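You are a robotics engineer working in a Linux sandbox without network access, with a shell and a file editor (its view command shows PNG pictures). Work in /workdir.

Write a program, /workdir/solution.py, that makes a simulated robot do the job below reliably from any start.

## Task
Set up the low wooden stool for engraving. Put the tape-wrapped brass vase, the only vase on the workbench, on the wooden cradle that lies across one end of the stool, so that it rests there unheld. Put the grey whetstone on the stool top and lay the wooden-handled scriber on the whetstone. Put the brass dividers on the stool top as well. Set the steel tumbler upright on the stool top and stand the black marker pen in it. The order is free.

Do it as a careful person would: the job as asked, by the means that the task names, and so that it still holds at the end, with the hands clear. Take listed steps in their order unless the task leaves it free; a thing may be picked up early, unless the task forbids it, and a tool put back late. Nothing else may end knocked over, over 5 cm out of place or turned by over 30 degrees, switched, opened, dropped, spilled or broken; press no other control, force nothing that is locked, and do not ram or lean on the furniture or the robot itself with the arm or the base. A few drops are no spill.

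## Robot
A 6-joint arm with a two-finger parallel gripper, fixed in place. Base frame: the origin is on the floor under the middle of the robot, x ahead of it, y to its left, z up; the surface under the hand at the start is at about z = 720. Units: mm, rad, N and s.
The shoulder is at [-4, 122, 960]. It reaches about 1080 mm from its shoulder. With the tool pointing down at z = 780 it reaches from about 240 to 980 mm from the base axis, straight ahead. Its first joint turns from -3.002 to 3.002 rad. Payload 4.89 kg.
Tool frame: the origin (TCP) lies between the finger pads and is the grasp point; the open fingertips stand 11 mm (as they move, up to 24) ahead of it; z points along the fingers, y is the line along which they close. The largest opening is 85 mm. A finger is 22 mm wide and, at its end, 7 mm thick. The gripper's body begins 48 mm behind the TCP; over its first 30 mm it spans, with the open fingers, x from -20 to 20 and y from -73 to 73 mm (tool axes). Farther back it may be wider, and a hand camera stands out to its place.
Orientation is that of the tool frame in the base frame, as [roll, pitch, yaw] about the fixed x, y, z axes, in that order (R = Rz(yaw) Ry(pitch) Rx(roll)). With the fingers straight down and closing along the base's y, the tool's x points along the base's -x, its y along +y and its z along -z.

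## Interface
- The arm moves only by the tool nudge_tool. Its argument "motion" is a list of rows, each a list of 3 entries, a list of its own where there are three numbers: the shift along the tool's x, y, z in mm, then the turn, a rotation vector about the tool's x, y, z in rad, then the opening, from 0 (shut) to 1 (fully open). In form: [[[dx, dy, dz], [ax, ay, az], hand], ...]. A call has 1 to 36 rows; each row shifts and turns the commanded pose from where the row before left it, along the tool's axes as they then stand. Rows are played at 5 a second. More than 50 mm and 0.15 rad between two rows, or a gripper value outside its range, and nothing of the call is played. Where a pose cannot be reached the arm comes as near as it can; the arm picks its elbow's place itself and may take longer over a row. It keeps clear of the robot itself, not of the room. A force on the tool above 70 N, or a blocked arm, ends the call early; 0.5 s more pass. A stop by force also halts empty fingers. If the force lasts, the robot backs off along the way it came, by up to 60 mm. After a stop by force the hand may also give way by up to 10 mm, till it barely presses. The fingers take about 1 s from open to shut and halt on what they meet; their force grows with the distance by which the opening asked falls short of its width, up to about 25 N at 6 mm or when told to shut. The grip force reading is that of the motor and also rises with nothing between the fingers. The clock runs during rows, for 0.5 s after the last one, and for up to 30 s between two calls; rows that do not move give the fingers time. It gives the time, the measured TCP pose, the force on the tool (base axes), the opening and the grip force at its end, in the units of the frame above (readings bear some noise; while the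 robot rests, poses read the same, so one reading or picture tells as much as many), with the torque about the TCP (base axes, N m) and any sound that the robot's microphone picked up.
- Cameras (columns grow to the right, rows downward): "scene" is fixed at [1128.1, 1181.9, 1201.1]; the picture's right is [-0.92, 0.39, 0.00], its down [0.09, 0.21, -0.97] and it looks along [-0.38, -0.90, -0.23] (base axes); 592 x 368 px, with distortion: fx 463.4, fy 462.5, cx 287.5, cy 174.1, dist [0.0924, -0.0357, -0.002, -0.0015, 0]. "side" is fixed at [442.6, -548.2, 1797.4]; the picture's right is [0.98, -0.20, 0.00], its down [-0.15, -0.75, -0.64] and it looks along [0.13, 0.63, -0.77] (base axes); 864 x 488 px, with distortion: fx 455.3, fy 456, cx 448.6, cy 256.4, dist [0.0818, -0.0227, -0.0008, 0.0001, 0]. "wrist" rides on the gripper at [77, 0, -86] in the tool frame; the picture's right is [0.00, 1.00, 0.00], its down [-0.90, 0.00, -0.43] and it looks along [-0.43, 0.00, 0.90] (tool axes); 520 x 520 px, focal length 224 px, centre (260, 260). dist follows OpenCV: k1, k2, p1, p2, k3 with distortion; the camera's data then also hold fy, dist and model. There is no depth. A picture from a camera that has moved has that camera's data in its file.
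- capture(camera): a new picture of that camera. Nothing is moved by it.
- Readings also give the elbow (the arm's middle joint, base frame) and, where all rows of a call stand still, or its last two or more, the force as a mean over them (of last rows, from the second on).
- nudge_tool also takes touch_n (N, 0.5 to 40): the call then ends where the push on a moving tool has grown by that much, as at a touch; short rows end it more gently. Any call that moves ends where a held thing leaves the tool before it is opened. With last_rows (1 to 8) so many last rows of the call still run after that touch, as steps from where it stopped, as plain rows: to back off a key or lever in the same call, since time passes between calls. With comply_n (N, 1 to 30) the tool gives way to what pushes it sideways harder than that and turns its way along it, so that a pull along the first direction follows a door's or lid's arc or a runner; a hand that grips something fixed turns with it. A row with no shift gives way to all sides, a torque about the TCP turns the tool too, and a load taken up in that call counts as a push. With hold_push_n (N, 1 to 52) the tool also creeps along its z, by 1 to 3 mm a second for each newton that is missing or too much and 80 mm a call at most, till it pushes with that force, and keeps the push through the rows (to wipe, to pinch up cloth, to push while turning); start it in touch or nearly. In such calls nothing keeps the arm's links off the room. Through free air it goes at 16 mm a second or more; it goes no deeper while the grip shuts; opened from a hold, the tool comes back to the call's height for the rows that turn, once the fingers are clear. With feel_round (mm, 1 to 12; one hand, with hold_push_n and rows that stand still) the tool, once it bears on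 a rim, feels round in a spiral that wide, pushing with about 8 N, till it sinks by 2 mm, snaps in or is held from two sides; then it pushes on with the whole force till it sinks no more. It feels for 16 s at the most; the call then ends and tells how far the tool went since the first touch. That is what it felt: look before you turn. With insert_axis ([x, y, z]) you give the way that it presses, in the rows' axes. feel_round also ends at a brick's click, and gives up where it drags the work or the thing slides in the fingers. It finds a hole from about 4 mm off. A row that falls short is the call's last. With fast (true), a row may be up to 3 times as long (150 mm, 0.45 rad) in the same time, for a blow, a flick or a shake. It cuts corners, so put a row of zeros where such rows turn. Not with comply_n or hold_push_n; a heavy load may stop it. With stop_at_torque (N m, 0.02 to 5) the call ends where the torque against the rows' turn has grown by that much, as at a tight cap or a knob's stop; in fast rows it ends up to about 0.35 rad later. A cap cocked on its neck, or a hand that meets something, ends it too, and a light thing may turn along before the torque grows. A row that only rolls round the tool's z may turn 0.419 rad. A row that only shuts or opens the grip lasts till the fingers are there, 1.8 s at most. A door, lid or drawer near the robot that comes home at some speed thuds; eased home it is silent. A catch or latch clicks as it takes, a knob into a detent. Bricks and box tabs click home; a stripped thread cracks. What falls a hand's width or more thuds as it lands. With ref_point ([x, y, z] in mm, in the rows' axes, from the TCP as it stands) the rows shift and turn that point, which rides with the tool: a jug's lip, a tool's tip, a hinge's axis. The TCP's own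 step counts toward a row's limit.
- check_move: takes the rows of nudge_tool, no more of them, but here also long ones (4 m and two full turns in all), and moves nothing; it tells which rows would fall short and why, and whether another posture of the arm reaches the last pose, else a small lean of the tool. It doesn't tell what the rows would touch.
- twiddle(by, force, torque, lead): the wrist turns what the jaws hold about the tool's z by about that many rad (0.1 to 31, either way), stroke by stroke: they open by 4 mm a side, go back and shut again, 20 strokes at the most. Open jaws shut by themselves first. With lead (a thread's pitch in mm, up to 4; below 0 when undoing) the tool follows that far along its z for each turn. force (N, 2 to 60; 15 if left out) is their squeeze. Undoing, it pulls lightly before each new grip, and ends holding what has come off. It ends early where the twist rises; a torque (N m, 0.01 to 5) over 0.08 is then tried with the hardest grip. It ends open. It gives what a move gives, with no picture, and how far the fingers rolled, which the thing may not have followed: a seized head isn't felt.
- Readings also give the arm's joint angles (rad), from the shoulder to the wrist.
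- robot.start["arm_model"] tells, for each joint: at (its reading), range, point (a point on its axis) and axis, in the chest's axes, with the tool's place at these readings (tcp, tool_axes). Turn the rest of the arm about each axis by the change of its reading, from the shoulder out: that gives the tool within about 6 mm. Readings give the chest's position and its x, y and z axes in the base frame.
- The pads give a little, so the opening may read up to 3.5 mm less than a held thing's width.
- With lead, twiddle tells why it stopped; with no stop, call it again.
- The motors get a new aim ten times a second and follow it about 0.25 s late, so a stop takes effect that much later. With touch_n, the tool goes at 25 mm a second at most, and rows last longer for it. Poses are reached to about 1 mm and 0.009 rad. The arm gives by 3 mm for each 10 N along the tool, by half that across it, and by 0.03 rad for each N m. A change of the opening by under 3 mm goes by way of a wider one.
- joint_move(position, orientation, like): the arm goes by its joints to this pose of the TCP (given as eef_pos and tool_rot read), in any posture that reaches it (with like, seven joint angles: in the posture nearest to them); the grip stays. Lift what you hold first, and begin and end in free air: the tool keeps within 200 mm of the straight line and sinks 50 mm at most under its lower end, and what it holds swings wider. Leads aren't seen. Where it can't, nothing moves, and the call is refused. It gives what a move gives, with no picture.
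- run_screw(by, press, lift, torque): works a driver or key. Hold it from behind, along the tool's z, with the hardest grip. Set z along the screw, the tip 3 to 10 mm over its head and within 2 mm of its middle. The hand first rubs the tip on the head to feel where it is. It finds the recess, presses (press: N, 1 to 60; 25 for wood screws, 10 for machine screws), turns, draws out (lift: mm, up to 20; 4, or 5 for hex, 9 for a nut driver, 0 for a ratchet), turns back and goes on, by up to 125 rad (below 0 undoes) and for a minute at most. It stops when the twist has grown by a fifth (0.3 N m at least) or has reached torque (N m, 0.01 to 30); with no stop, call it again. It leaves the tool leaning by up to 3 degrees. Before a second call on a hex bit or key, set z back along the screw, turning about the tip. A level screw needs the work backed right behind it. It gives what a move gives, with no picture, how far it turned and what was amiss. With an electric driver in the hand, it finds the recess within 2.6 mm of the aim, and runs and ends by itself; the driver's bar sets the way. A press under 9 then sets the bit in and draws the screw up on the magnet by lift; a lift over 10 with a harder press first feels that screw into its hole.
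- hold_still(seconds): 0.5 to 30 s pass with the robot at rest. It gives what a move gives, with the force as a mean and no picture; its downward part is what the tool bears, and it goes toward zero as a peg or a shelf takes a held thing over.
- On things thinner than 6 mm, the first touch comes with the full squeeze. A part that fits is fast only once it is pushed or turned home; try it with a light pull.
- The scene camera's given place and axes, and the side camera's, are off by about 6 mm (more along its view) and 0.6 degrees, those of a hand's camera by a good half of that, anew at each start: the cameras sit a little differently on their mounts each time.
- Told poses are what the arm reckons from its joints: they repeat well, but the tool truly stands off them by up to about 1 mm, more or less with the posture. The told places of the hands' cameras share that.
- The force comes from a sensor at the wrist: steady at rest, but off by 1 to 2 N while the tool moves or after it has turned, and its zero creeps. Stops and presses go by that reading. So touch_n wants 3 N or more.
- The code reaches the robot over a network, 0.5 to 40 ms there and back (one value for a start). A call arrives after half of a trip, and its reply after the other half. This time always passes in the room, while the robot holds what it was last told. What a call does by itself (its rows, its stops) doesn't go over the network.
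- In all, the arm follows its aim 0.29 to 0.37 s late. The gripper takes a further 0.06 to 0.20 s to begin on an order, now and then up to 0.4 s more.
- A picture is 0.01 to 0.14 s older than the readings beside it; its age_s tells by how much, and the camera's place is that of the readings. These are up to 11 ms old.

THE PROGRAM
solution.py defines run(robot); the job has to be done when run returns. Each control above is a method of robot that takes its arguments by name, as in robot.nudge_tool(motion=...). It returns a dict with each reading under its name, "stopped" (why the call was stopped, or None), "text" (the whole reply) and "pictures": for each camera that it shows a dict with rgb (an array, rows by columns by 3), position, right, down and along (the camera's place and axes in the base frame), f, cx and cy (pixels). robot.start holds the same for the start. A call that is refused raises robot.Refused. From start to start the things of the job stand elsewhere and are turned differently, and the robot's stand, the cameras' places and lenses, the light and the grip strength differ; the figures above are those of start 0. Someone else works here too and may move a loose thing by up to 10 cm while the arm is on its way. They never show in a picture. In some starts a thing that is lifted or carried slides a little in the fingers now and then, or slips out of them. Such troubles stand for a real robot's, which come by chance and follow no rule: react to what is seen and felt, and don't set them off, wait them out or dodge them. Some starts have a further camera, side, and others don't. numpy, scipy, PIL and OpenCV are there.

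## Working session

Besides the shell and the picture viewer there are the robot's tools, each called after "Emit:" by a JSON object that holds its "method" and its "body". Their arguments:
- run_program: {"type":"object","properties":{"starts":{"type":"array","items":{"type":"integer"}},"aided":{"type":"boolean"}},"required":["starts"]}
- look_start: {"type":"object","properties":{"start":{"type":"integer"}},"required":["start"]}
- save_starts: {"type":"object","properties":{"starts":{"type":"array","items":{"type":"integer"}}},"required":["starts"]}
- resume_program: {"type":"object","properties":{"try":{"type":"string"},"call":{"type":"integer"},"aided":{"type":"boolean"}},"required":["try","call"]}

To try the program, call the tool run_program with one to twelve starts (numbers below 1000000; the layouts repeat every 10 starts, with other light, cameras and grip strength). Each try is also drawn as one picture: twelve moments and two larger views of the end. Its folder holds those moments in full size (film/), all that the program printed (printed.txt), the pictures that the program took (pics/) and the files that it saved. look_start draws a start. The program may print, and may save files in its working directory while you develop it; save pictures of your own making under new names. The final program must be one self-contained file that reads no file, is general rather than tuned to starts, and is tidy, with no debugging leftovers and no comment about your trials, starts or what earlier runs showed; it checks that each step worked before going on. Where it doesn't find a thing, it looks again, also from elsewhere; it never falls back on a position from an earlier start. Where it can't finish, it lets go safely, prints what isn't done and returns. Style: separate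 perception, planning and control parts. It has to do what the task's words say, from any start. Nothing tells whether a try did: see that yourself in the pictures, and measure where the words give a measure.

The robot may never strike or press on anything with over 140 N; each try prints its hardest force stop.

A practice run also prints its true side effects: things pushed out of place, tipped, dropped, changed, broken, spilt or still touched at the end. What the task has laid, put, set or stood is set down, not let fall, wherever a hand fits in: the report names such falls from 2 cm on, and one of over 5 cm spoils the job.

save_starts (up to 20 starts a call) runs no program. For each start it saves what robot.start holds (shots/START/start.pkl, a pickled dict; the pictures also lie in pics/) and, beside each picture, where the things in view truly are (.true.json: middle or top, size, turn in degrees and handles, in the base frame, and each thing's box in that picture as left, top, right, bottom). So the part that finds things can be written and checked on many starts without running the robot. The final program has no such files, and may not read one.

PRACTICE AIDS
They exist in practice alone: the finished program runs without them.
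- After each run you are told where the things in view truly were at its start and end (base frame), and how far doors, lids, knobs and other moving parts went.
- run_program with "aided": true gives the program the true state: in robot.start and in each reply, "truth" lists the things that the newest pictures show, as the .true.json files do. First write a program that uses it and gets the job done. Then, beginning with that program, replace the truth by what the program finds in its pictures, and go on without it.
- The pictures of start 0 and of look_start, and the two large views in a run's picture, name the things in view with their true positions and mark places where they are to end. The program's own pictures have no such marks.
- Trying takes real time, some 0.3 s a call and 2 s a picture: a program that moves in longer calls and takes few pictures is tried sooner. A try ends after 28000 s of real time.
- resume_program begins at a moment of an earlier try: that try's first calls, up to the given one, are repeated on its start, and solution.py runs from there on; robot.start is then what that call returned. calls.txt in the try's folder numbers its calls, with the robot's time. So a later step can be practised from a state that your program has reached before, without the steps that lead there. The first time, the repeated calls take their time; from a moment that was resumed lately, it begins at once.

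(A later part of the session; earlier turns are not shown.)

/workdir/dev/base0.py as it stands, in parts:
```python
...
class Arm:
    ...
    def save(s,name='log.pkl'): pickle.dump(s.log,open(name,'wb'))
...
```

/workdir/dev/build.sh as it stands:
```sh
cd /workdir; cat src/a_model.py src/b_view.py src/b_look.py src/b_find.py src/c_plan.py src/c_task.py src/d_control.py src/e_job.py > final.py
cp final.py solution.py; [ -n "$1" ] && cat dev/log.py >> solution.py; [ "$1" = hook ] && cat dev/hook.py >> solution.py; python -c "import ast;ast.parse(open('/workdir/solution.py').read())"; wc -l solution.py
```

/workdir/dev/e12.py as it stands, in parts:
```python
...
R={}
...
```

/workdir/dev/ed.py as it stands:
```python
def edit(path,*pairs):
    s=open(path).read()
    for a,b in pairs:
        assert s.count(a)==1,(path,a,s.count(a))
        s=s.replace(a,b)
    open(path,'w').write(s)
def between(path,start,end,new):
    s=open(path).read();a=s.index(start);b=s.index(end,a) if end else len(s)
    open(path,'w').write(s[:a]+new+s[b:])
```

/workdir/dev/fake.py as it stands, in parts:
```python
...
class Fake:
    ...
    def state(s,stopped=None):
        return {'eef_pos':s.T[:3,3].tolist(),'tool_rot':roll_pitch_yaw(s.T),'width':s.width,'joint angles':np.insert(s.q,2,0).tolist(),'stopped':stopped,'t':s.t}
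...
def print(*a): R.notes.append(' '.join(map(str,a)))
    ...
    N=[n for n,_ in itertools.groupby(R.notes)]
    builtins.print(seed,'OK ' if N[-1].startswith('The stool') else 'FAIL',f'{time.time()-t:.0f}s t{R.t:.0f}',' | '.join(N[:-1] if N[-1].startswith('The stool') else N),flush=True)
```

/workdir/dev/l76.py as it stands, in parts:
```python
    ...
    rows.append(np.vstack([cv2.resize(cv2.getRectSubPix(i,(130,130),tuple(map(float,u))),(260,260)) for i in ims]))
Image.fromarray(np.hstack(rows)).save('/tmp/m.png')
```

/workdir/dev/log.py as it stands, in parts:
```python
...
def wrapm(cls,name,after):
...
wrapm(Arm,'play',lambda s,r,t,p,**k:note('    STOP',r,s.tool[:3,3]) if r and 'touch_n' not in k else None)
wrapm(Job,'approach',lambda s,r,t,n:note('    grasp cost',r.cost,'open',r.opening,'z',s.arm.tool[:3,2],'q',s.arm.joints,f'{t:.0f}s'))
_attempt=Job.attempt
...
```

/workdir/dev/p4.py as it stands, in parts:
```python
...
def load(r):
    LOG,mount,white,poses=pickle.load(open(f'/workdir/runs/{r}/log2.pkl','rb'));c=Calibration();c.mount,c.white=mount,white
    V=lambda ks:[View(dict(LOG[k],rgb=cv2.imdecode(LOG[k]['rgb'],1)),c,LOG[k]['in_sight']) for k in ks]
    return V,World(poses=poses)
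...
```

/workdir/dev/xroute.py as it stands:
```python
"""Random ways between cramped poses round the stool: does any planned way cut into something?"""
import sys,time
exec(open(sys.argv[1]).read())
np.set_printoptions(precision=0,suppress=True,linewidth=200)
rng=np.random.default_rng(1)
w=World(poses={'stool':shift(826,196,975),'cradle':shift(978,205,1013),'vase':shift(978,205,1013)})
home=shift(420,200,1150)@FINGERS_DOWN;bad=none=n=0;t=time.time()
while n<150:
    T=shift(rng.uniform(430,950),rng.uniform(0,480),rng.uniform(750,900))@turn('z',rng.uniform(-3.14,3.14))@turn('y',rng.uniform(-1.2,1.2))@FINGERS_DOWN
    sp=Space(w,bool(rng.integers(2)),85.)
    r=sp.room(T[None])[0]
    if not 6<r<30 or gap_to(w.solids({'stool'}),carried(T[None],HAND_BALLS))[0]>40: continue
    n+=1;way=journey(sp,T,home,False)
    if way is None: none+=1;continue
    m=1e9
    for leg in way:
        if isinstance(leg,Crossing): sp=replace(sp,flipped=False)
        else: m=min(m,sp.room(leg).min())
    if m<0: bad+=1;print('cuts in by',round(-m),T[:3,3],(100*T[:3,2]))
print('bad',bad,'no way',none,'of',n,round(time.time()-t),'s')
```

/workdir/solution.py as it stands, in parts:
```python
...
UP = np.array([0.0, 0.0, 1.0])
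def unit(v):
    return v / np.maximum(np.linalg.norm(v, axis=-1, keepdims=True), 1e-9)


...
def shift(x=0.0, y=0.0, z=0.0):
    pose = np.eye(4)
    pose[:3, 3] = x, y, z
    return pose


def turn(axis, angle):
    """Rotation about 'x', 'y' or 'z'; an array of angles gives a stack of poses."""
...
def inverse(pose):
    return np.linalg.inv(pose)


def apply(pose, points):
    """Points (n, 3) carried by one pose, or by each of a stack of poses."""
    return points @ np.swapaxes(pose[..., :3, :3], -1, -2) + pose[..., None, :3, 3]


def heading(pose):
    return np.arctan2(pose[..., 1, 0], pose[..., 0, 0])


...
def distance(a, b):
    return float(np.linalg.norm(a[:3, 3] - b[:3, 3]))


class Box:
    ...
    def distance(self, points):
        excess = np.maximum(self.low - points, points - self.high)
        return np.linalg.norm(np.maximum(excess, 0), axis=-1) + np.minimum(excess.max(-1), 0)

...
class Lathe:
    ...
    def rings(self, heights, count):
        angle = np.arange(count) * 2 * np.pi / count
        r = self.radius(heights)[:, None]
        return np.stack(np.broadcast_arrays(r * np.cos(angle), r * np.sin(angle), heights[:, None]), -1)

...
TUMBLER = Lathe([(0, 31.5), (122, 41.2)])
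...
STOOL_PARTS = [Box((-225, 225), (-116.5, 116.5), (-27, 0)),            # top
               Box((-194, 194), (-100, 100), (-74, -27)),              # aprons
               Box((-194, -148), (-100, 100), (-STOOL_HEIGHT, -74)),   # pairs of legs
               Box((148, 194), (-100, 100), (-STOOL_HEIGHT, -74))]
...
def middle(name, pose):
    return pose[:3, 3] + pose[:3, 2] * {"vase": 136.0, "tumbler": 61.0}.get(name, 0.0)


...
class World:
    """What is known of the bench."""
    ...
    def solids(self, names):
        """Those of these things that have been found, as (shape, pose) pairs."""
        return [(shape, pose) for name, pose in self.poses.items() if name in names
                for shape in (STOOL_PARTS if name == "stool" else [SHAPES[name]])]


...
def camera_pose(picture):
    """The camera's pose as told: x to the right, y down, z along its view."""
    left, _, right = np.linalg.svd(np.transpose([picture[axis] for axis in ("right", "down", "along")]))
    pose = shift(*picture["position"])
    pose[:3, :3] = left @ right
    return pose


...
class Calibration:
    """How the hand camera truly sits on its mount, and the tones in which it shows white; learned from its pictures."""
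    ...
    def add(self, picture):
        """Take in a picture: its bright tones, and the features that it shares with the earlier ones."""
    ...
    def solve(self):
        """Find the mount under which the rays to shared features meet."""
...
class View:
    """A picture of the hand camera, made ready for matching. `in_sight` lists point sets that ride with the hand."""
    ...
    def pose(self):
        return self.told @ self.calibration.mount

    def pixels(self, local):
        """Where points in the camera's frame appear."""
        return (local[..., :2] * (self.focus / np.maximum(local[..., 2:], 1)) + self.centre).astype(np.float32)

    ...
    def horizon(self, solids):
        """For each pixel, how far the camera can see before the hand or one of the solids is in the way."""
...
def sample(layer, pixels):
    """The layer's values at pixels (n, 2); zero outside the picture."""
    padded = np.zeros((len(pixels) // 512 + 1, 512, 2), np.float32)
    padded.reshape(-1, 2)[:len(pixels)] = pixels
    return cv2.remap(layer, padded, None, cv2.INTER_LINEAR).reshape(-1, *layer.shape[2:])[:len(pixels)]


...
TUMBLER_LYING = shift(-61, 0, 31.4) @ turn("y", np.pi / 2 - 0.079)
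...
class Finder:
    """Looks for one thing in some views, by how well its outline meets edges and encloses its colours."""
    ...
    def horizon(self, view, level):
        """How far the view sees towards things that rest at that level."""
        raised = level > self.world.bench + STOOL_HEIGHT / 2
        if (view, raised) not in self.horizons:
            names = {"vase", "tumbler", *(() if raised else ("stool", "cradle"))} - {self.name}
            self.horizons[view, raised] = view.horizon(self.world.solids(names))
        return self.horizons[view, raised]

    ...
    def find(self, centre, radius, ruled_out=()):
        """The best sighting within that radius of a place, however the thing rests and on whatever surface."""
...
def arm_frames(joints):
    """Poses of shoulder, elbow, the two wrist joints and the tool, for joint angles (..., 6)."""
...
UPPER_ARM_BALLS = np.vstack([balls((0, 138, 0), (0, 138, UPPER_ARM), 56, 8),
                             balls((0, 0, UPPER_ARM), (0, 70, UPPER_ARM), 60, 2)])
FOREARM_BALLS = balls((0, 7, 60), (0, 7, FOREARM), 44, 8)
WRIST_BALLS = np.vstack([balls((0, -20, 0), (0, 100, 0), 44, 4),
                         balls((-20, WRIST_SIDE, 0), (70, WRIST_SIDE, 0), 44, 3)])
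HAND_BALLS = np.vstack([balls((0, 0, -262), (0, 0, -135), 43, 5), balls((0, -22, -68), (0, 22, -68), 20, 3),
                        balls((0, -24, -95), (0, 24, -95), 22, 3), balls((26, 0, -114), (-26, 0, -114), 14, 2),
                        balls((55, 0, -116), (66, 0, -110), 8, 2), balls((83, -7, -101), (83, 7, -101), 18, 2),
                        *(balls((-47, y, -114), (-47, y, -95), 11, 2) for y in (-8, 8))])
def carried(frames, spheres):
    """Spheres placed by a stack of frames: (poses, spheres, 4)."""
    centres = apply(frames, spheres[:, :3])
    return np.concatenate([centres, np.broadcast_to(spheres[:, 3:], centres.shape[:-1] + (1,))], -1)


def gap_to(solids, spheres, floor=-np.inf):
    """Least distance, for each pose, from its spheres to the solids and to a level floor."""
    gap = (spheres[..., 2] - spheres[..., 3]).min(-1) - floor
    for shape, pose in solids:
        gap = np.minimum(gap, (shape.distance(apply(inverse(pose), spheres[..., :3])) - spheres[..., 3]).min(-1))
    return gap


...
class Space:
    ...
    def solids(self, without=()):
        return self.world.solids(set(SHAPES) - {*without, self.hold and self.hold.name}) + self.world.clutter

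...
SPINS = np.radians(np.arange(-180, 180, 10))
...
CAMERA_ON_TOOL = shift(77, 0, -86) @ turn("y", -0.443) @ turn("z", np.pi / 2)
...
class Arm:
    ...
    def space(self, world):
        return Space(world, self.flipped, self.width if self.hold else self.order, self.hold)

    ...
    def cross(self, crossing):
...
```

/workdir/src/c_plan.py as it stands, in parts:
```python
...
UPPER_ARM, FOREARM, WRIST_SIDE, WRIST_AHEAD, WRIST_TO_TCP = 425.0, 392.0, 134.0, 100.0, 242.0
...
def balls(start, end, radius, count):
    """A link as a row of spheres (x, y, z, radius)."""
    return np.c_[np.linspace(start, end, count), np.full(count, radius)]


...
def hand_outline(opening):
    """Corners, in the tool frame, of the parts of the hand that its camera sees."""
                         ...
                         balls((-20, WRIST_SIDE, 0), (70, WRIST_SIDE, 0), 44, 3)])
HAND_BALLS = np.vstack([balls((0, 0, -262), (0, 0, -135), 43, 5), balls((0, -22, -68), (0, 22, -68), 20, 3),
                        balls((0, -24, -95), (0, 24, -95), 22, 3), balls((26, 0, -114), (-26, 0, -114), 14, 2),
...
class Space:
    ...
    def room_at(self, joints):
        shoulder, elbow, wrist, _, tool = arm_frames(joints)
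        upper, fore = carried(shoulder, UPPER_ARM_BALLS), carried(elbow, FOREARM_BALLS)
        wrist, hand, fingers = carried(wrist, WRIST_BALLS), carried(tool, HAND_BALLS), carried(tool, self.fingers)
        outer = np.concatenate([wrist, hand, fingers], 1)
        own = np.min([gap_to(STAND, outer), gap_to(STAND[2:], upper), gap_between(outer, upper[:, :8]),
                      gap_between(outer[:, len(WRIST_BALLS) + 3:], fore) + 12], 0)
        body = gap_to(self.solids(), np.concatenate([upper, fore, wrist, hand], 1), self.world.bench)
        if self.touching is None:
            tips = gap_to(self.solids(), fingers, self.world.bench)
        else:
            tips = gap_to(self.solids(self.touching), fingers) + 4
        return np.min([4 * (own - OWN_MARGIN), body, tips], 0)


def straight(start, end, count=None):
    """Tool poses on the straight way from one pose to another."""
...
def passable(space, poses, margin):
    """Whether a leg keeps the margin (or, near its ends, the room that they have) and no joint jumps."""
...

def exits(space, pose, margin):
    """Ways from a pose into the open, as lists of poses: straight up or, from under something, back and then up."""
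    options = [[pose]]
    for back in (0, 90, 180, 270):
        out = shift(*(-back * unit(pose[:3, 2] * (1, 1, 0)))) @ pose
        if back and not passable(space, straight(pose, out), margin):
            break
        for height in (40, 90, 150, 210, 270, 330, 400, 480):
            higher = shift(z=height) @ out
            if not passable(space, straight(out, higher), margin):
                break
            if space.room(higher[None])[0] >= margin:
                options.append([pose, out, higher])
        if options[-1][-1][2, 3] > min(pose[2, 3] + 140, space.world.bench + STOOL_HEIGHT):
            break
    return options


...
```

```bash
cd /workdir && cat > dev/e62.py <<'EOF'
from ed import *
edit('src/c_plan.py',
('''def exits(space, pose, margin):
    """Ways from a pose into the open, as lists of poses: straight up or, from under something, back and then up."""
    options = [[pose]]
    for back in (0, 90, 180, 270):
        out = shift(*(-back * unit(pose[:3, 2] * (1, 1, 0)))) @ pose
        if back and not passable(space, straight(pose, out), margin):
            break
''','''def sidestep(space, pose, length, margin):
    """A free pose that far back or aside, with a clear way to it and the most room above it; or None."""
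    sides = [-unit(pose[:3, 2] * (1, 1, 0)), *turn("z", SPINS[::3])[:, :3, 0]]
    columns = np.array([[shift(*length * side + height * UP) @ pose for height in (0, 60, 120, 180)] for side in sides])
    room = np.minimum(space.room(columns.reshape(-1, 4, 4)), margin).reshape(len(sides), -1)
    for k in np.argsort(-room.sum(1), kind="stable"):
        if room[k, 0] > 5 and passable(space, straight(pose, columns[k, 0]), margin):
            return columns[k, 0]
    return None


def exits(space, pose, margin):
    """Ways from a pose into the open, as lists of poses: straight up or, from under something, aside and then up."""
    options = [[pose]]
    for aside in (0, 90, 180, 270):
        out = sidestep(space, pose, aside, margin) if aside else pose
        if out is None:
            break
'''))
EOF
PYTHONPATH=dev python dev/e62.py && bash dev/build.sh && export OMP_NUM_THREADS=1 OPENBLAS_NUM_THREADS=1 && python dev/xroute.py solution.py
cat > dev/tell.py <<'EOF'
def run(robot):
    print(robot.start["text"][:900])
EOF
```

```text
1788 solution.py
bad 0 no way 3 of 150 88 s
```

```bash
cd /workdir && cp dev/tell.py solution.py
```

```text
(no output)
```

Emit:
{"method": "resume_program", "body": {"try": "034_start100", "call": 29, "aided": true}}

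```text
start 100: the program ran to its end; ended at 84 s after 0 calls; force stops 0; side effects: stool is still touched; picture: runs/035_start100/film.png
truly, at the start (base frame, mm): tape-wrapped brass vase middle [374.0, -169.0, 856.0], turned -136.0 degrees; wooden vase cradle middle [999.0, 158.0, 994.0], turned 90.0 degrees; whetstone middle [404.0, 274.0, 732.0], turned 59.0 degrees; stool top top [760.0, 146.0, 975.0], turned 90.0 degrees; engraving scriber middle [853.0, 212.0, 980.0], turned -170.0 degrees; brass dividers middle [401.0, 105.0, 724.0], turned -16.0 degrees; steel tumbler middle [772.0, 630.0, 781.0], turned -57.0 degrees; marker pen middle [419.0, 423.0, 728.0], turned -180.0 degrees
truly, at the end (base frame, mm): tape-wrapped brass vase middle [374.0, -169.0, 856.0], turned -136.0 degrees; wooden vase cradle middle [999.0, 158.0, 994.0], turned 90.0 degrees; whetstone middle [404.0, 274.0, 732.0], turned 59.0 degrees; stool top top [760.0, 146.0, 975.0], turned 90.0 degrees; engraving scriber middle [853.0, 212.0, 980.0], turned -170.0 degrees; brass dividers middle [401.0, 105.0, 724.0], turned -16.0 degrees; steel tumbler middle [772.0, 630.0, 781.0], turned -57.0 degrees; marker pen middle [419.0, 423.0, 728.0], turned -180.0 degrees; white wrapper strip middle [877.0, 479.0, 720.0], its own corners [[897.0, 481.0, 720.0], [895.0, 488.0, 720.0], [856.0, 477.0, 720.0], [858.0, 470.0, 720.0]], 100% lying open; black rag middle [996.0, 532.0, 724.0], its own corners [[1052.0, 506.0, 721.0], [1016.0, 593.0, 722.0], [963.0, 583.0, 721.0], [963.0, 465.0, 725.0]], 100% lying open; green wrapper scrap middle [1040.0, 587.0, 720.0], its own corners [[1051.0, 575.0, 720.0], [1042.0, 604.0, 720.0], [1028.0, 600.0, 720.0], [1038.0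, 571.0, 720.0]], 100% lying open; marker cap middle [419.0, 384.0, 728.0], turned 180.0 degrees; foil scrap middle [1101.0, 669.0, 720.0], its own corners [[1115.0, 665.0, 720.0], [1106.0, 675.0, 720.0], [1090.0, 677.0, 720.0], [1094.0, 659.0, 720.0]], 100% lying open; fennel sachet strip middle [1116.0, 538.0, 722.0], turned 97.0 degrees; key bunch middle [1122.0, 635.0, 721.0], turned 90.0 degrees; cycle key middle [1137.0, 617.0, 725.0], turned to 0.0 degrees (shut -40.0, open 40.0)
truly, parts that move: dividers leg turns from 0 (shut) to 70 (open) degrees: 0 at the start, 0 to 0 on the way, 0 at the end; foot end cradle nut turns from 0 (shut) to 10080 (open) degrees: 0 at the start, 0 to 0 on the way, 0 at the end; sliding cradle bar slides from 0 (shut) to 35 (open) mm: -0 at the start, -0 to -0 on the way, -0 at the end; neck end cradle nut turns from 0 (shut) to 10080 (open) degrees: 0 at the start, 0 to 0 on the way, 0 at the end; tiny key turns from -40 (shut) to 40 (open) degrees: -0 at the start, -0 to -0 on the way, -0 at the end; cycle key turns from -40 (shut) to 40 (open) degrees: 0 at the start, 0 to 0 on the way, 0 at the end
t: 83.7
eef_pos: [710.9, 577.5, 809.4]
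tool_rot: [3.135, -1.232, 0.704]
wrist_force: [-3.6, 0.1, -1.8]
moment: [0.12, -0.27, -0.04]
width: 85.3
grip_force: 0.1
joint angles: [0.525, 0.939, 0.0, 1.251, 0.276, -1.408, -0.059]
elbow: [353.0, 177.9, 1210.9]
joints allow a turn about the tool's z of: [2.967, -2.967]
the forearm leant on something, up to 31 N
chest position: [-0.8, 0.1, 960.2]
chest axes: [[1.0, 0.0, 0.0009], [0.0, 1.0, 0.0], [-0.0009, 0.0, 1.0]]
hardest press of base, trunk or arm so far: 31 N
```

Emit:
{"method": "resume_program", "body": {"try": "034_start102", "call": 154, "aided": true}}

```text
start 102: the program ran to its end; ended at 337 s after 0 calls; force stops 0; side effects: tumbler tipped; tumbler is still touched; steel tumbler was let fall 2 cm into its place; picture: runs/036_start102/film.png
truly, at the start (base frame, mm): tape-wrapped brass vase middle [377.0, 13.0, 856.0], turned 61.0 degrees; wooden vase cradle middle [807.0, 606.0, 994.0], turned 135.0 degrees; whetstone middle [110.0, 445.0, 732.0], turned 95.0 degrees; stool top top [646.0, 428.0, 975.0], turned 135.0 degrees; engraving scriber middle [666.0, 541.0, 980.0], turned -125.0 degrees; brass dividers middle [413.0, 232.0, 726.0], turned 100.0 degrees; steel tumbler middle [80.0, 709.0, 781.0], turned 118.0 degrees; marker pen middle [209.0, 383.0, 728.0], turned -135.0 degrees
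truly, at the end (base frame, mm): tape-wrapped brass vase middle [377.0, 13.0, 856.0], turned 61.0 degrees; wooden vase cradle middle [807.0, 606.0, 994.0], turned 135.0 degrees; whetstone middle [110.0, 445.0, 732.0], turned 95.0 degrees; stool top top [646.0, 428.0, 975.0], turned 135.0 degrees; engraving scriber middle [666.0, 541.0, 980.0], turned -125.0 degrees; brass dividers middle [413.0, 232.0, 726.0], turned 100.0 degrees; steel tumbler middle [553.0, 692.0, 759.0], turned -86.0 degrees; marker pen middle [209.0, 383.0, 728.0], turned -135.0 degrees; white wrapper strip middle [493.0, 746.0, 720.0], its own corners [[506.0, 762.0, 720.0], [500.0, 766.0, 720.0], [481.0, 731.0, 720.0], [487.0, 727.0, 720.0]], 100% lying open; black rag middle [540.0, 868.0, 724.0], its own corners [[599.0, 890.0, 721.0], [512.0, 925.0, 722.0], [482.0, 881.0, 721.0], [565.0, 798.0, 725.0]], 100% lying open; green wrapper scrap middle [532.0, 938.0, 720.0], its own corners [[549.0, 938.0, 720.0], [522.0, 952.0, 720.0], [515.0, 939.0, 720.0], [543.0, 925.0, 720.0]], 100% lying open; low work stool middle [696.0, 478.0, 853.0], turned 135.0 degrees; fennel sachet strip middle [621.0, 957.0, 722.0], turned 142.0 degrees; neck end cradle nut middle [779.0, 702.0, 994.0], turned to 0.0 degrees (shut 0.0, open 10080.0); long silver key middle [596.0, 1016.0, 721.0], turned to 0.0 degrees (shut -40.0, open 40.0); cycle key middle [580.0, 1028.0, 725.0], turned to 0.0 degrees (shut -40.0, open 40.0)
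truly, parts that move: dividers leg turns from 0 (shut) to 70 (open) degrees: 0 at the start, 0 to 0 on the way, 0 at the end; sliding cradle bar slides from 0 (shut) to 35 (open) mm: -0 at the start, -0 to -0 on the way, -0 at the end; neck end cradle nut turns from 0 (shut) to 10080 (open) degrees: 0 at the start, 0 to 0 on the way, 0 at the end; foot end cradle nut turns from 0 (shut) to 10080 (open) degrees: 0 at the start, 0 to 0 on the way, 0 at the end; long silver key turns from -40 (shut) to 40 (open) degrees: 0 at the start, 0 to 0 on the way, 0 at the end; cycle key turns from -40 (shut) to 40 (open) degrees: 0 at the start, 0 to 0 on the way, 0 at the end
t: 337.5
eef_pos: [514.3, 689.2, 811.2]
tool_rot: [3.131, 0.698, -3.102]
wrist_force: [-4.0, 1.1, 17.3]
moment: [0.05, 0.02, 0.01]
width: 26.8
grip_force: 11.5
joint angles: [0.976, 0.951, 0.0, 1.332, 2.752, 2.107, 0.801]
elbow: [248.0, 289.8, 1207.0]
joints allow a turn about the tool's z of: [2.269, -3.84]
chest position: [-0.3, -0.5, 960.1]
chest axes: [[1.0, 0.0, 0.0004], [-0.0001, 1.0, 0.0004], [-0.0004, -0.0004, 1.0]]
```

```bash
cd /workdir && bash dev/build.sh
```

```text
1788 solution.py
```

```bash
cd /workdir && cat > dev/x100.py <<'EOF'
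import sys,json,glob,pickle
exec(open(sys.argv[1]).read())
np.set_printoptions(precision=1,suppress=True,linewidth=200)
LOG,mount,white,poses=pickle.load(open('runs/034_start100/log2.pkl','rb'))
q=np.array([[0.525,0.939,1.251,0.276,-1.408,-0.059]])
sh,el,wr,kn,T=arm_frames(q);print('tool',T[0,:3,3],'wrist',wr[0,:3,3],'elbow',el[0,:3,3],'knuckle',kn[0,:3,3])
print('stool',poses['stool'][:3,3],np.degrees(heading(poses['stool'])))
for nm,S in (('believed',poses['stool']),('true',shift(828,146,975))):
  for n,f,b in (('upper',sh,UPPER_ARM_BALLS),('fore',el,FOREARM_BALLS),('wrist',wr,WRIST_BALLS),('hand',T,HAND_BALLS[:5])):
    c=carried(f,b)[0];print(nm,n,np.array([gap_to([(p,S) for p in STOOL_PARTS],x[None,None])[0] for x in c]))
print(apply(inverse(el[0]),np.array([[603,262.5,975],[603,262.5,948.]])))
print(apply(inverse(wr[0]),np.array([[603,262.5,975],[603,262.5,948.]])))
EOF
python dev/x100.py solution.py; ls runs/035_start100/film runs/035_start100/pics | tr '\n' ' '; grep -l "leant" runs/*/*.txt | head
```

```text
tool [711.7 577.6 809. ] wrist [633.  331.9 983.5] elbow [ 356.8  171.9 1211. ] knuckle [536.7 431.  889.3]
stool [826.5 144.  975. ] 0.26260566979754396
believed upper [554.8 512.6 472.8 436.  403.1 374.8 352.3 337.6 279.9 305.7]
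believed fore [243.7 200.5 157.4 114.5  73.7  40.2  25.4  34.8]
believed wrist [ 11.6  46.   80.6 116.2 151.9 145.  143.6]
believed hand [142.2 154.3 170.5 189.9 210.3]
true upper [556.2 514.2 474.4 437.7 404.8 376.6 354.  339.  281.1 307.2]
true fore [245.  201.9 158.8 115.9  74.5  39.8  23.   31.9]
true wrist [  8.8  43.1  77.6 113.4 149.2 142.5 141.3]
true hand [140.5 152.2 168.  187.2 207.6]
[[ 42.2 -45.  347.5]
 [ 64.2 -45.  363.1]]
[[ 28.4 -45.  -54.3]
 [ 53.9 -45.  -45.3]]
runs/035_start100/film: 00_0s.png 01_5s.png 02_12s.png 03_19s.png 04_24s.png 05_29s.png 06_29s.png 07_63s.png 08_68s.png 09_79s.png 10_84s.png 11_84s.png runs/035_start100/printed.txtls: cannot access 'runs/035_start100/pics': No such file or directory
```

View /workdir/runs/035_start100/film.png

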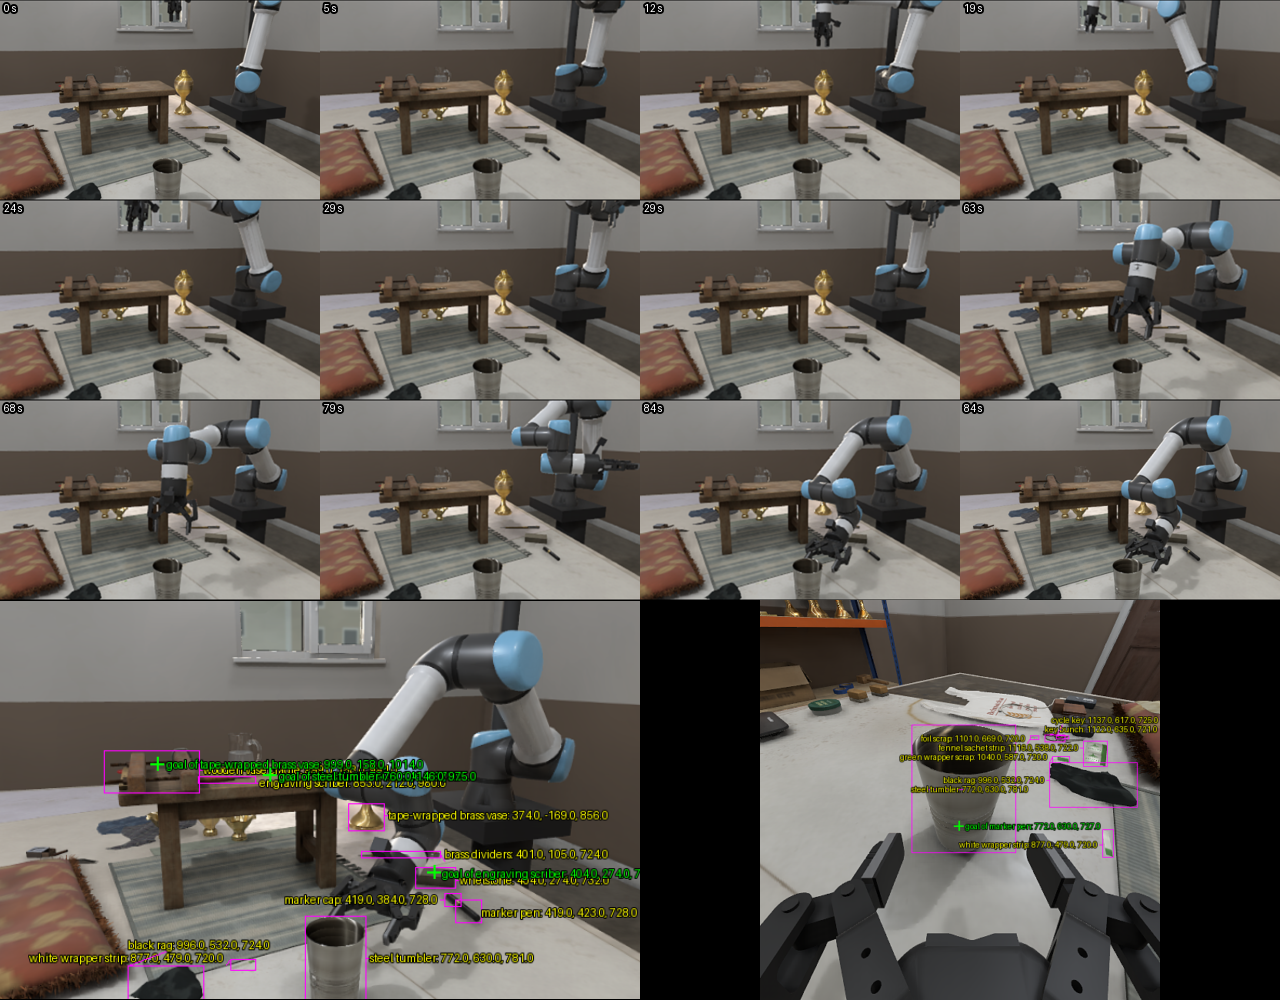

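```bash
cd /workdir && cat > dev/e63.py <<'EOF'
from ed import *
edit('src/c_plan.py',
('''HAND_BALLS = ''','''WRIST_CAPS = balls((0, -21, 0), (-21, WRIST_SIDE, 0), 54, 2)  # these take in the rims of the housings' flat ends
HAND_CAP = np.array([(0, 0, -258, 52.0)])
HAND_BALLS = '''),
('''        upper, fore = carried(shoulder, UPPER_ARM_BALLS), carried(elbow, FOREARM_BALLS)
''','''        upper, fore = carried(shoulder, UPPER_ARM_BALLS), carried(elbow, FOREARM_BALLS)
        caps = carried(wrist, WRIST_CAPS), carried(tool, HAND_CAP)
'''),
('np.concatenate([upper, fore, wrist, hand], 1)','np.concatenate([upper, fore, wrist, hand, *caps], 1)'))
edit('dev/log.py',
('''wrapm(Job,'approach',''','''wrapm(Arm,'play',lambda s,r,t,p,**k:print('LEANT',[l for l in s.state['text'].splitlines() if 'leant' in l],s.joints) if 'leant' in s.state['text'] else None)
wrapm(Job,'approach','''))
EOF
PYTHONPATH=dev python dev/e63.py && bash dev/build.sh && cat > dev/mkly.py <<'EOF'
"""Labelled cases of a lying tumbler -> dev/lying.pkl"""
import sys,json,glob,pickle
exec(open('dev/good_033.py').read())
from PIL import Image
CASES=[]
def pack(p,sight):
    return ({k:p[k] for k in('position','right','down','along','f','cx','cy')}|{'png':p['png']},sight)
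for f in sorted(glob.glob('runs/034_*/cases.pkl')):
    r=f.split('/')[1];LOG,mount,white,_=pickle.load(open(f'runs/{r}/log2.pkl','rb'))
    S=lambda ks:[pack(dict(LOG[k],png=LOG[k]['rgb']),LOG[k]['in_sight']) for k in ks]
    last=None
    for a,b,d,e,P,poses in pickle.load(open(f,'rb')):
        if abs(P[2,2])>.5 or last is not None and distance(P,last)<20: continue
        last=P
        def still(k):
            t=[t for t in LOG[k]['truth'] or [] if 'tumbler' in t['name']]
            return not t or np.linalg.norm(np.array(t[0]['centre'])-middle('tumbler',P))<5
        CASES.append(dict(name=f'{r[9:]}_{a}',mount=mount,white=white,pose=P,poses=poses,wide=S(range(a,b)) if still(a) and still(a+1) else None,survey=S(range(b,d)) if all(map(still,range(b,d))) else None,close=S(range(d,e))))
# start 76
def shot(f):
    p=json.load(open(f[:-3]+'json'));p['rgb']=np.array(Image.open(f).convert('RGB'));p['png']=cv2.imencode('.png',p['rgb'])[1]
    T=camera_pose(p)@inverse(CAMERA_ON_TOOL);return p,[apply(T,x) for x in hand_outline(85.)]
c=Calibration()
for f in sorted(glob.glob('runs/033_start76/pics/*_wrist.png'))[1:18]: c.add(shot(f)[0])
c.solve();S=lambda ks:[pack(*shot(f'runs/033_start76/pics/{k}_wrist.png')) for k in ks]
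poses={'stool':shift(826,-154,975),'cradle':shift(978,-144,1013),'vase':shift(979,-144,1013)};P=shift(939,71,724)@turn('z',-0.02)@TUMBLER_LYING
CASES.append(dict(name='76a',mount=c.mount,white=c.white,pose=P,poses=poses,wide=S([188,190]),survey=S([192,194,196,199,201,203,205,207,209,211,213]),close=S([260,262])))
CASES.append(dict(name='76b',mount=c.mount,white=c.white,pose=P,poses=poses,wide=S([231,233]),survey=S([236,238,240,242,244,246,248,250,252,254,256]),close=S([190,262])))
pickle.dump(CASES,open('dev/lying.pkl','wb'));print([(c['name'],c['wide'] is not None,c['survey'] is not None) for c in CASES])
EOF
python dev/mkly.py; cat > dev/ly.py <<'EOF'
import sys,pickle,time
exec(open(sys.argv[1]).read())
np.set_printoptions(precision=2,suppress=True,linewidth=200)
CASES=pickle.load(open('dev/lying.pkl','rb'))
def views(c,key):
    k=Calibration();k.mount,k.white=c['mount'],c['white']
    return [View(dict(p,rgb=cv2.imdecode(p['png'],1)),k,s) for p,s in c[key]]
def world(c): return World(poses={n:p for n,p in c['poses'].items() if n!='tumbler'})
EOF
cat > dev/lym.py <<'EOF'
exec(open('dev/ly.py').read())
from PIL import Image
out=[]
for c in CASES:
  for v in views(c,'close'):
    im=v.rgb.copy();C=inverse(v.pose)@c['pose'];m=apply(C,np.array([[0,0,61.]]));u=v.pixels(m)[0];s=int(190*v.focus/m[0,2])
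    im=cv2.resize(cv2.getRectSubPix(im,(s,s),tuple(map(float,u))),(200,200),interpolation=cv2.INTER_CUBIC)
    for h,col in((0,(255,0,0)),(61,(0,255,0)),(122,(0,80,255))):
        for q in (v.pixels(apply(C,TUMBLER.rings(np.array([h*1.]),12)[0]))-u)*200/s+99.5: cv2.circle(im,tuple(int(round(x)) for x in q),1,col,-1)
    cv2.putText(im,c['name'],(2,12),0,.45,(255,255,0),1);out.append(im)
out+=[out[0]*0]*(-len(out)%8)
Image.fromarray(np.vstack([np.hstack(out[i:i+8]) for i in range(0,len(out),8)])).save('/tmp/m.png')
EOF
python dev/lym.py solution.py
```

```text
1791 solution.py
[('100_28', True, True), ('100_43', True, True), ('101_13', True, True), ('101_28', True, True), ('101_43', True, True), ('101_58', True, True), ('102_13', True, True), ('102_28', True, True), ('102_43', True, True), ('103_13', True, True), ('103_28', True, True), ('103_43', True, True), ('103_58', True, True), ('106_13', True, True), ('106_28', True, True), ('106_58', True, True), ('107_13', True, True), ('107_28', True, True), ('108_13', True, True), ('108_28', True, True), ('109_13', True, True), ('109_28', True, True), ('109_43', True, True), ('76a', True, True), ('76b', True, True)]
```

View /tmp/m.png

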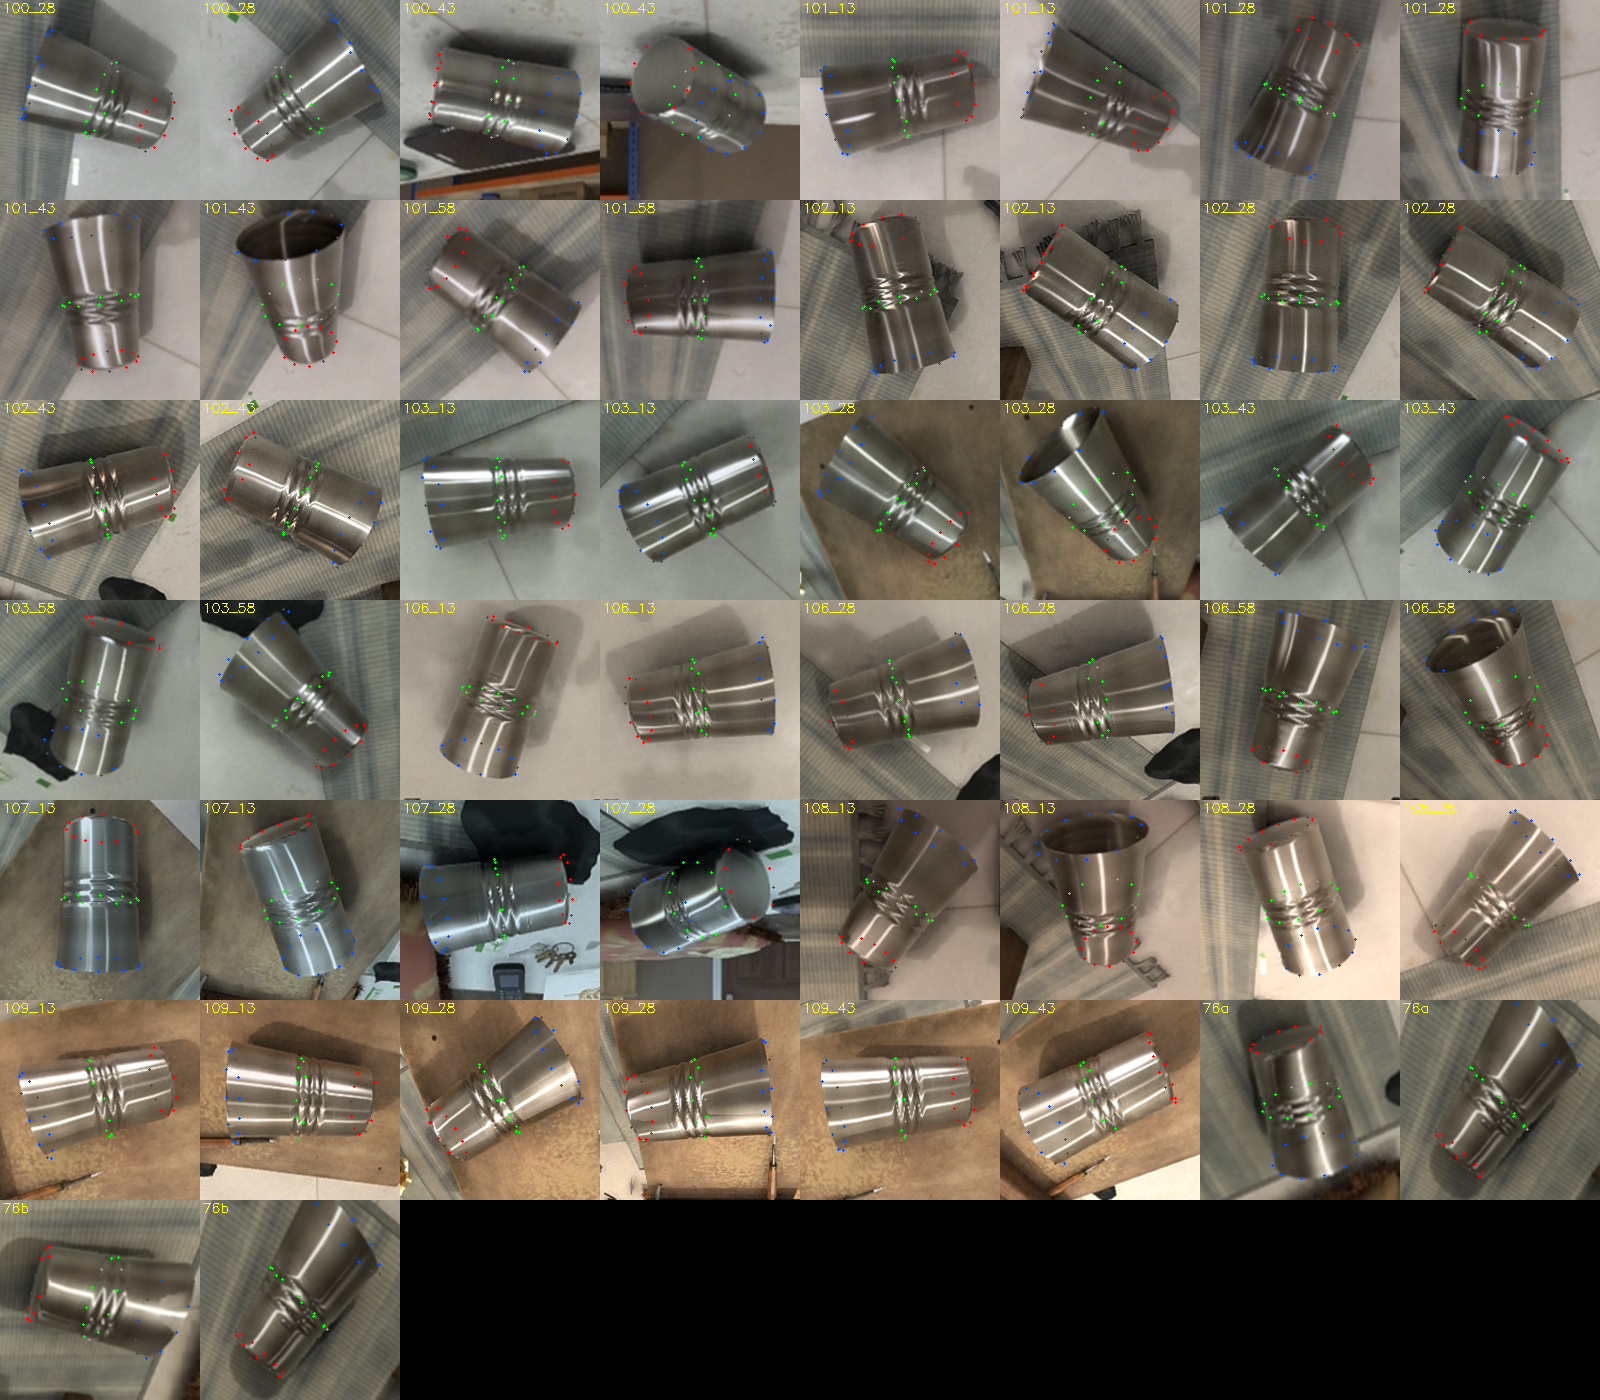

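```bash
cd /workdir && cat > dev/lyp.py <<'EOF'
exec(open('dev/ly.py').read())
H=np.arange(2,122,4.);np.set_printoptions(precision=0,linewidth=220);print('h     ',H)
for key in('close','wide','survey'):
  for rough in (False,True):
    A=[]
    for c in CASES:
        for v in views(c,key):
            C=inverse(v.pose)@c['pose'];R=TUMBLER.rings(H,24);P=apply(C,R.reshape(-1,3));N=unit(R*(1,1,0)).reshape(-1,3)@C[:3,:3].T
            px=v.pixels(P);ok=((N*unit(-P)).sum(1)>.5)&(sample(v.horizon(world(c).solids({'stool'} if c['pose'][2,3]<900 else ())),px)>np.linalg.norm(P,axis=1))&(np.linalg.norm(P,axis=1)<650)
            if ok.sum()<100: continue
            a=unit(np.cross(P,C[:3,2])[:,:2]);e=sample(v.edges[rough],px);f=(e[:,0]*(a[:,0]**2-a[:,1]**2)+e[:,1]*2*a[:,0]*a[:,1])*ok
            A.append(f.reshape(len(H),-1).sum(1)/(ok.reshape(len(H),-1).sum(1)+1e-6))
    print(key[:5],int(rough),100*np.mean(A,0),len(A))
EOF
cat > dev/lye.py <<'EOF'
exec(open('dev/ly.py').read())
part,parts=int(sys.argv[2]),int(sys.argv[3]);keys=sys.argv[4].split(',') if len(sys.argv)>4 else ('close','wide','survey')
rng=np.random.default_rng(0)
for i,c in enumerate(CASES):
    off=rng.normal(0,50,3)*(1,1,0)
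    if i%parts!=part: continue
    T=middle('tumbler',c['pose']);line=f"{c['name']:7s}";t=time.time()
    for key,r in (('close',168),('wide',325),('survey',600)):
        if key not in keys: continue
        F=Finder(world(c),'tumbler',views(c,key));cen=T+off*(r>200)
        s=F.find(cen,r);e=np.linalg.norm(middle('tumbler',s.pose)-T);a=np.degrees(np.arccos(np.clip(s.pose[:3,2]@c['pose'][:3,2],-1,1)))
        if e<40: f=F.find(cen,r,[T]);line+=f' | {key} {s.score:.2f} e{e:3.0f} a{a:3.0f} false {f.score:.2f}'
        else: g=F.find(T,20);line+=f' | {key} {g.score:.2f} MISSED    false {s.score:.2f}'
    print(line,f'{time.time()-t:.0f}s',flush=True)
EOF
export OMP_NUM_THREADS=1 OPENBLAS_NUM_THREADS=1; cp solution.py /tmp/base.py; (python dev/lyp.py /tmp/base.py; python dev/lye.py /tmp/base.py 0 2 close,wide > /tmp/a.txt) & python dev/lye.py /tmp/base.py 1 2 close,wide > /tmp/b.txt; wait; sort /tmp/a.txt /tmp/b.txt
```

```text
h      [  2.   6.  10.  14.  18.  22.  26.  30.  34.  38.  42.  46.  50.  54.  58.  62.  66.  70.  74.  78.  82.  86.  90.  94.  98. 102. 106. 110. 114. 118.]
close 0 [-30.  21.  33.  36.  36.  33.  33.  32.  32.  27.  15.  -1.  -8.  -1. -10. -10. -12.  -4.  26.  28.  30.  31.  29.  32.  33.  38.  36.  35.  33.  24.] 49
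close 1 [-40.  24.  57.  62.  65.  63.  62.  61.  59.  51.  25.  -4. -15. -10. -16. -13. -11.   1.  41.  52.  55.  56.  54.  57.  60.  66.  65.  63.  58.  35.] 49
wide 0 [-32.  13.  38.  39.  39.  39.  40.  40.  40.  35.  20.   4.   1.   3.  -2.  -3.  -5.  -0.  29.  35.  34.  37.  33.  34.  36.  40.  40.  39.  40.  25.] 48
wide 1 [-34.  18.  60.  71.  73.  73.  73.  72.  71.  61.  37.   9.  -1.   0.  -2.  -2.  -0.  12.  46.  61.  65.  66.  64.  64.  68.  72.  72.  71.  65.  32.] 48
surve 0 [-25.   8.  35.  40.  42.  43.  43.  42.  41.  36.  20.   8.  12.  16.  11.  10.   8.  11.  30.  36.  37.  37.  32.  32.  36.  38.  38.  37.  33.  12.] 79
surve 1 [-22.  14.  50.  67.  73.  76.  75.  74.  71.  60.  41.  24.  22.  24.  23.  22.  23.  32.  51.  63.  68.  66.  62.  61.  64.  67.  66.  60.  46.  16.] 79
100_28  | close 0.29 e  2 a  2 false 0.17 | wide 0.33 e  2 a  2 false 0.22 9s
100_43  | close 0.30 MISSED    false 0.33 | wide 0.24 MISSED    false 0.35 5s
101_13  | close 0.20 e 13 a170 false 0.13 | wide 0.19 e 12 a  4 false 0.19 7s
101_28  | close 0.24 e 19 a  8 false 0.17 | wide 0.24 MISSED    false 0.24 7s
101_43  | close 0.26 e  2 a  1 false 0.16 | wide 0.15 MISSED    false 0.18 5s
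101_58  | close 0.15 MISSED    false 0.18 | wide 0.17 MISSED    false 0.21 6s
102_13  | close 0.28 e  1 a  0 false 0.16 | wide 0.26 MISSED    false 0.26 6s
102_28  | close 0.17 e  2 a  1 false 0.14 | wide 0.23 MISSED    false 0.30 10s
102_43  | close 0.16 e 17 a170 false 0.14 | wide 0.12 MISSED    false 0.15 7s
103_13  | close 0.33 e  1 a  2 false 0.16 | wide 0.32 e  5 a  5 false 0.19 9s
103_28  | close 0.40 e  2 a  2 false 0.17 | wide 0.39 e  2 a  2 false 0.25 14s
103_43  | close 0.23 e  2 a  1 false 0.12 | wide 0.23 e 14 a 14 false 0.20 8s
103_58  | close 0.18 e 23 a171 false 0.16 | wide 0.18 MISSED    false 0.21 6s
106_13  | close 0.37 e  2 a  1 false 0.13 | wide 0.33 e 10 a  5 false 0.18 4s
106_28  | close 0.19 e  9 a155 false 0.17 | wide 0.24 e  9 a 11 false 0.19 8s
106_58  | close 0.17 MISSED    false 0.17 | wide 0.10 MISSED    false 0.22 5s
107_13  | close 0.51 e  1 a  0 false 0.48 | wide 0.30 e  4 a  4 false 0.19 14s
107_28  | close 0.40 e  3 a  1 false 0.28 | wide 0.40 e  2 a  1 false 0.23 8s
108_13  | close 0.19 e 15 a 11 false 0.16 | wide 0.12 MISSED    false 0.24 9s
108_28  | close 0.26 e 11 a 11 false 0.17 | wide 0.25 e  6 a  8 false 0.19 8s
109_13  | close 0.37 e  3 a  4 false 0.22 | wide 0.32 e  2 a  3 false 0.18 12s
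109_28  | close 0.25 e  0 a  1 false 0.12 | wide 0.27 e  0 a  1 false 0.17 14s
109_43  | close 0.39 e  2 a  1 false 0.18 | wide 0.18 MISSED    false 0.28 12s
76a     | close 0.15 MISSED    false 0.19 | wide 0.20 MISSED    false 0.23 8s
76b     | close 0.17 MISSED    false 0.19 | wide 0.21 e  4 a  2 false 0.20 13s
```

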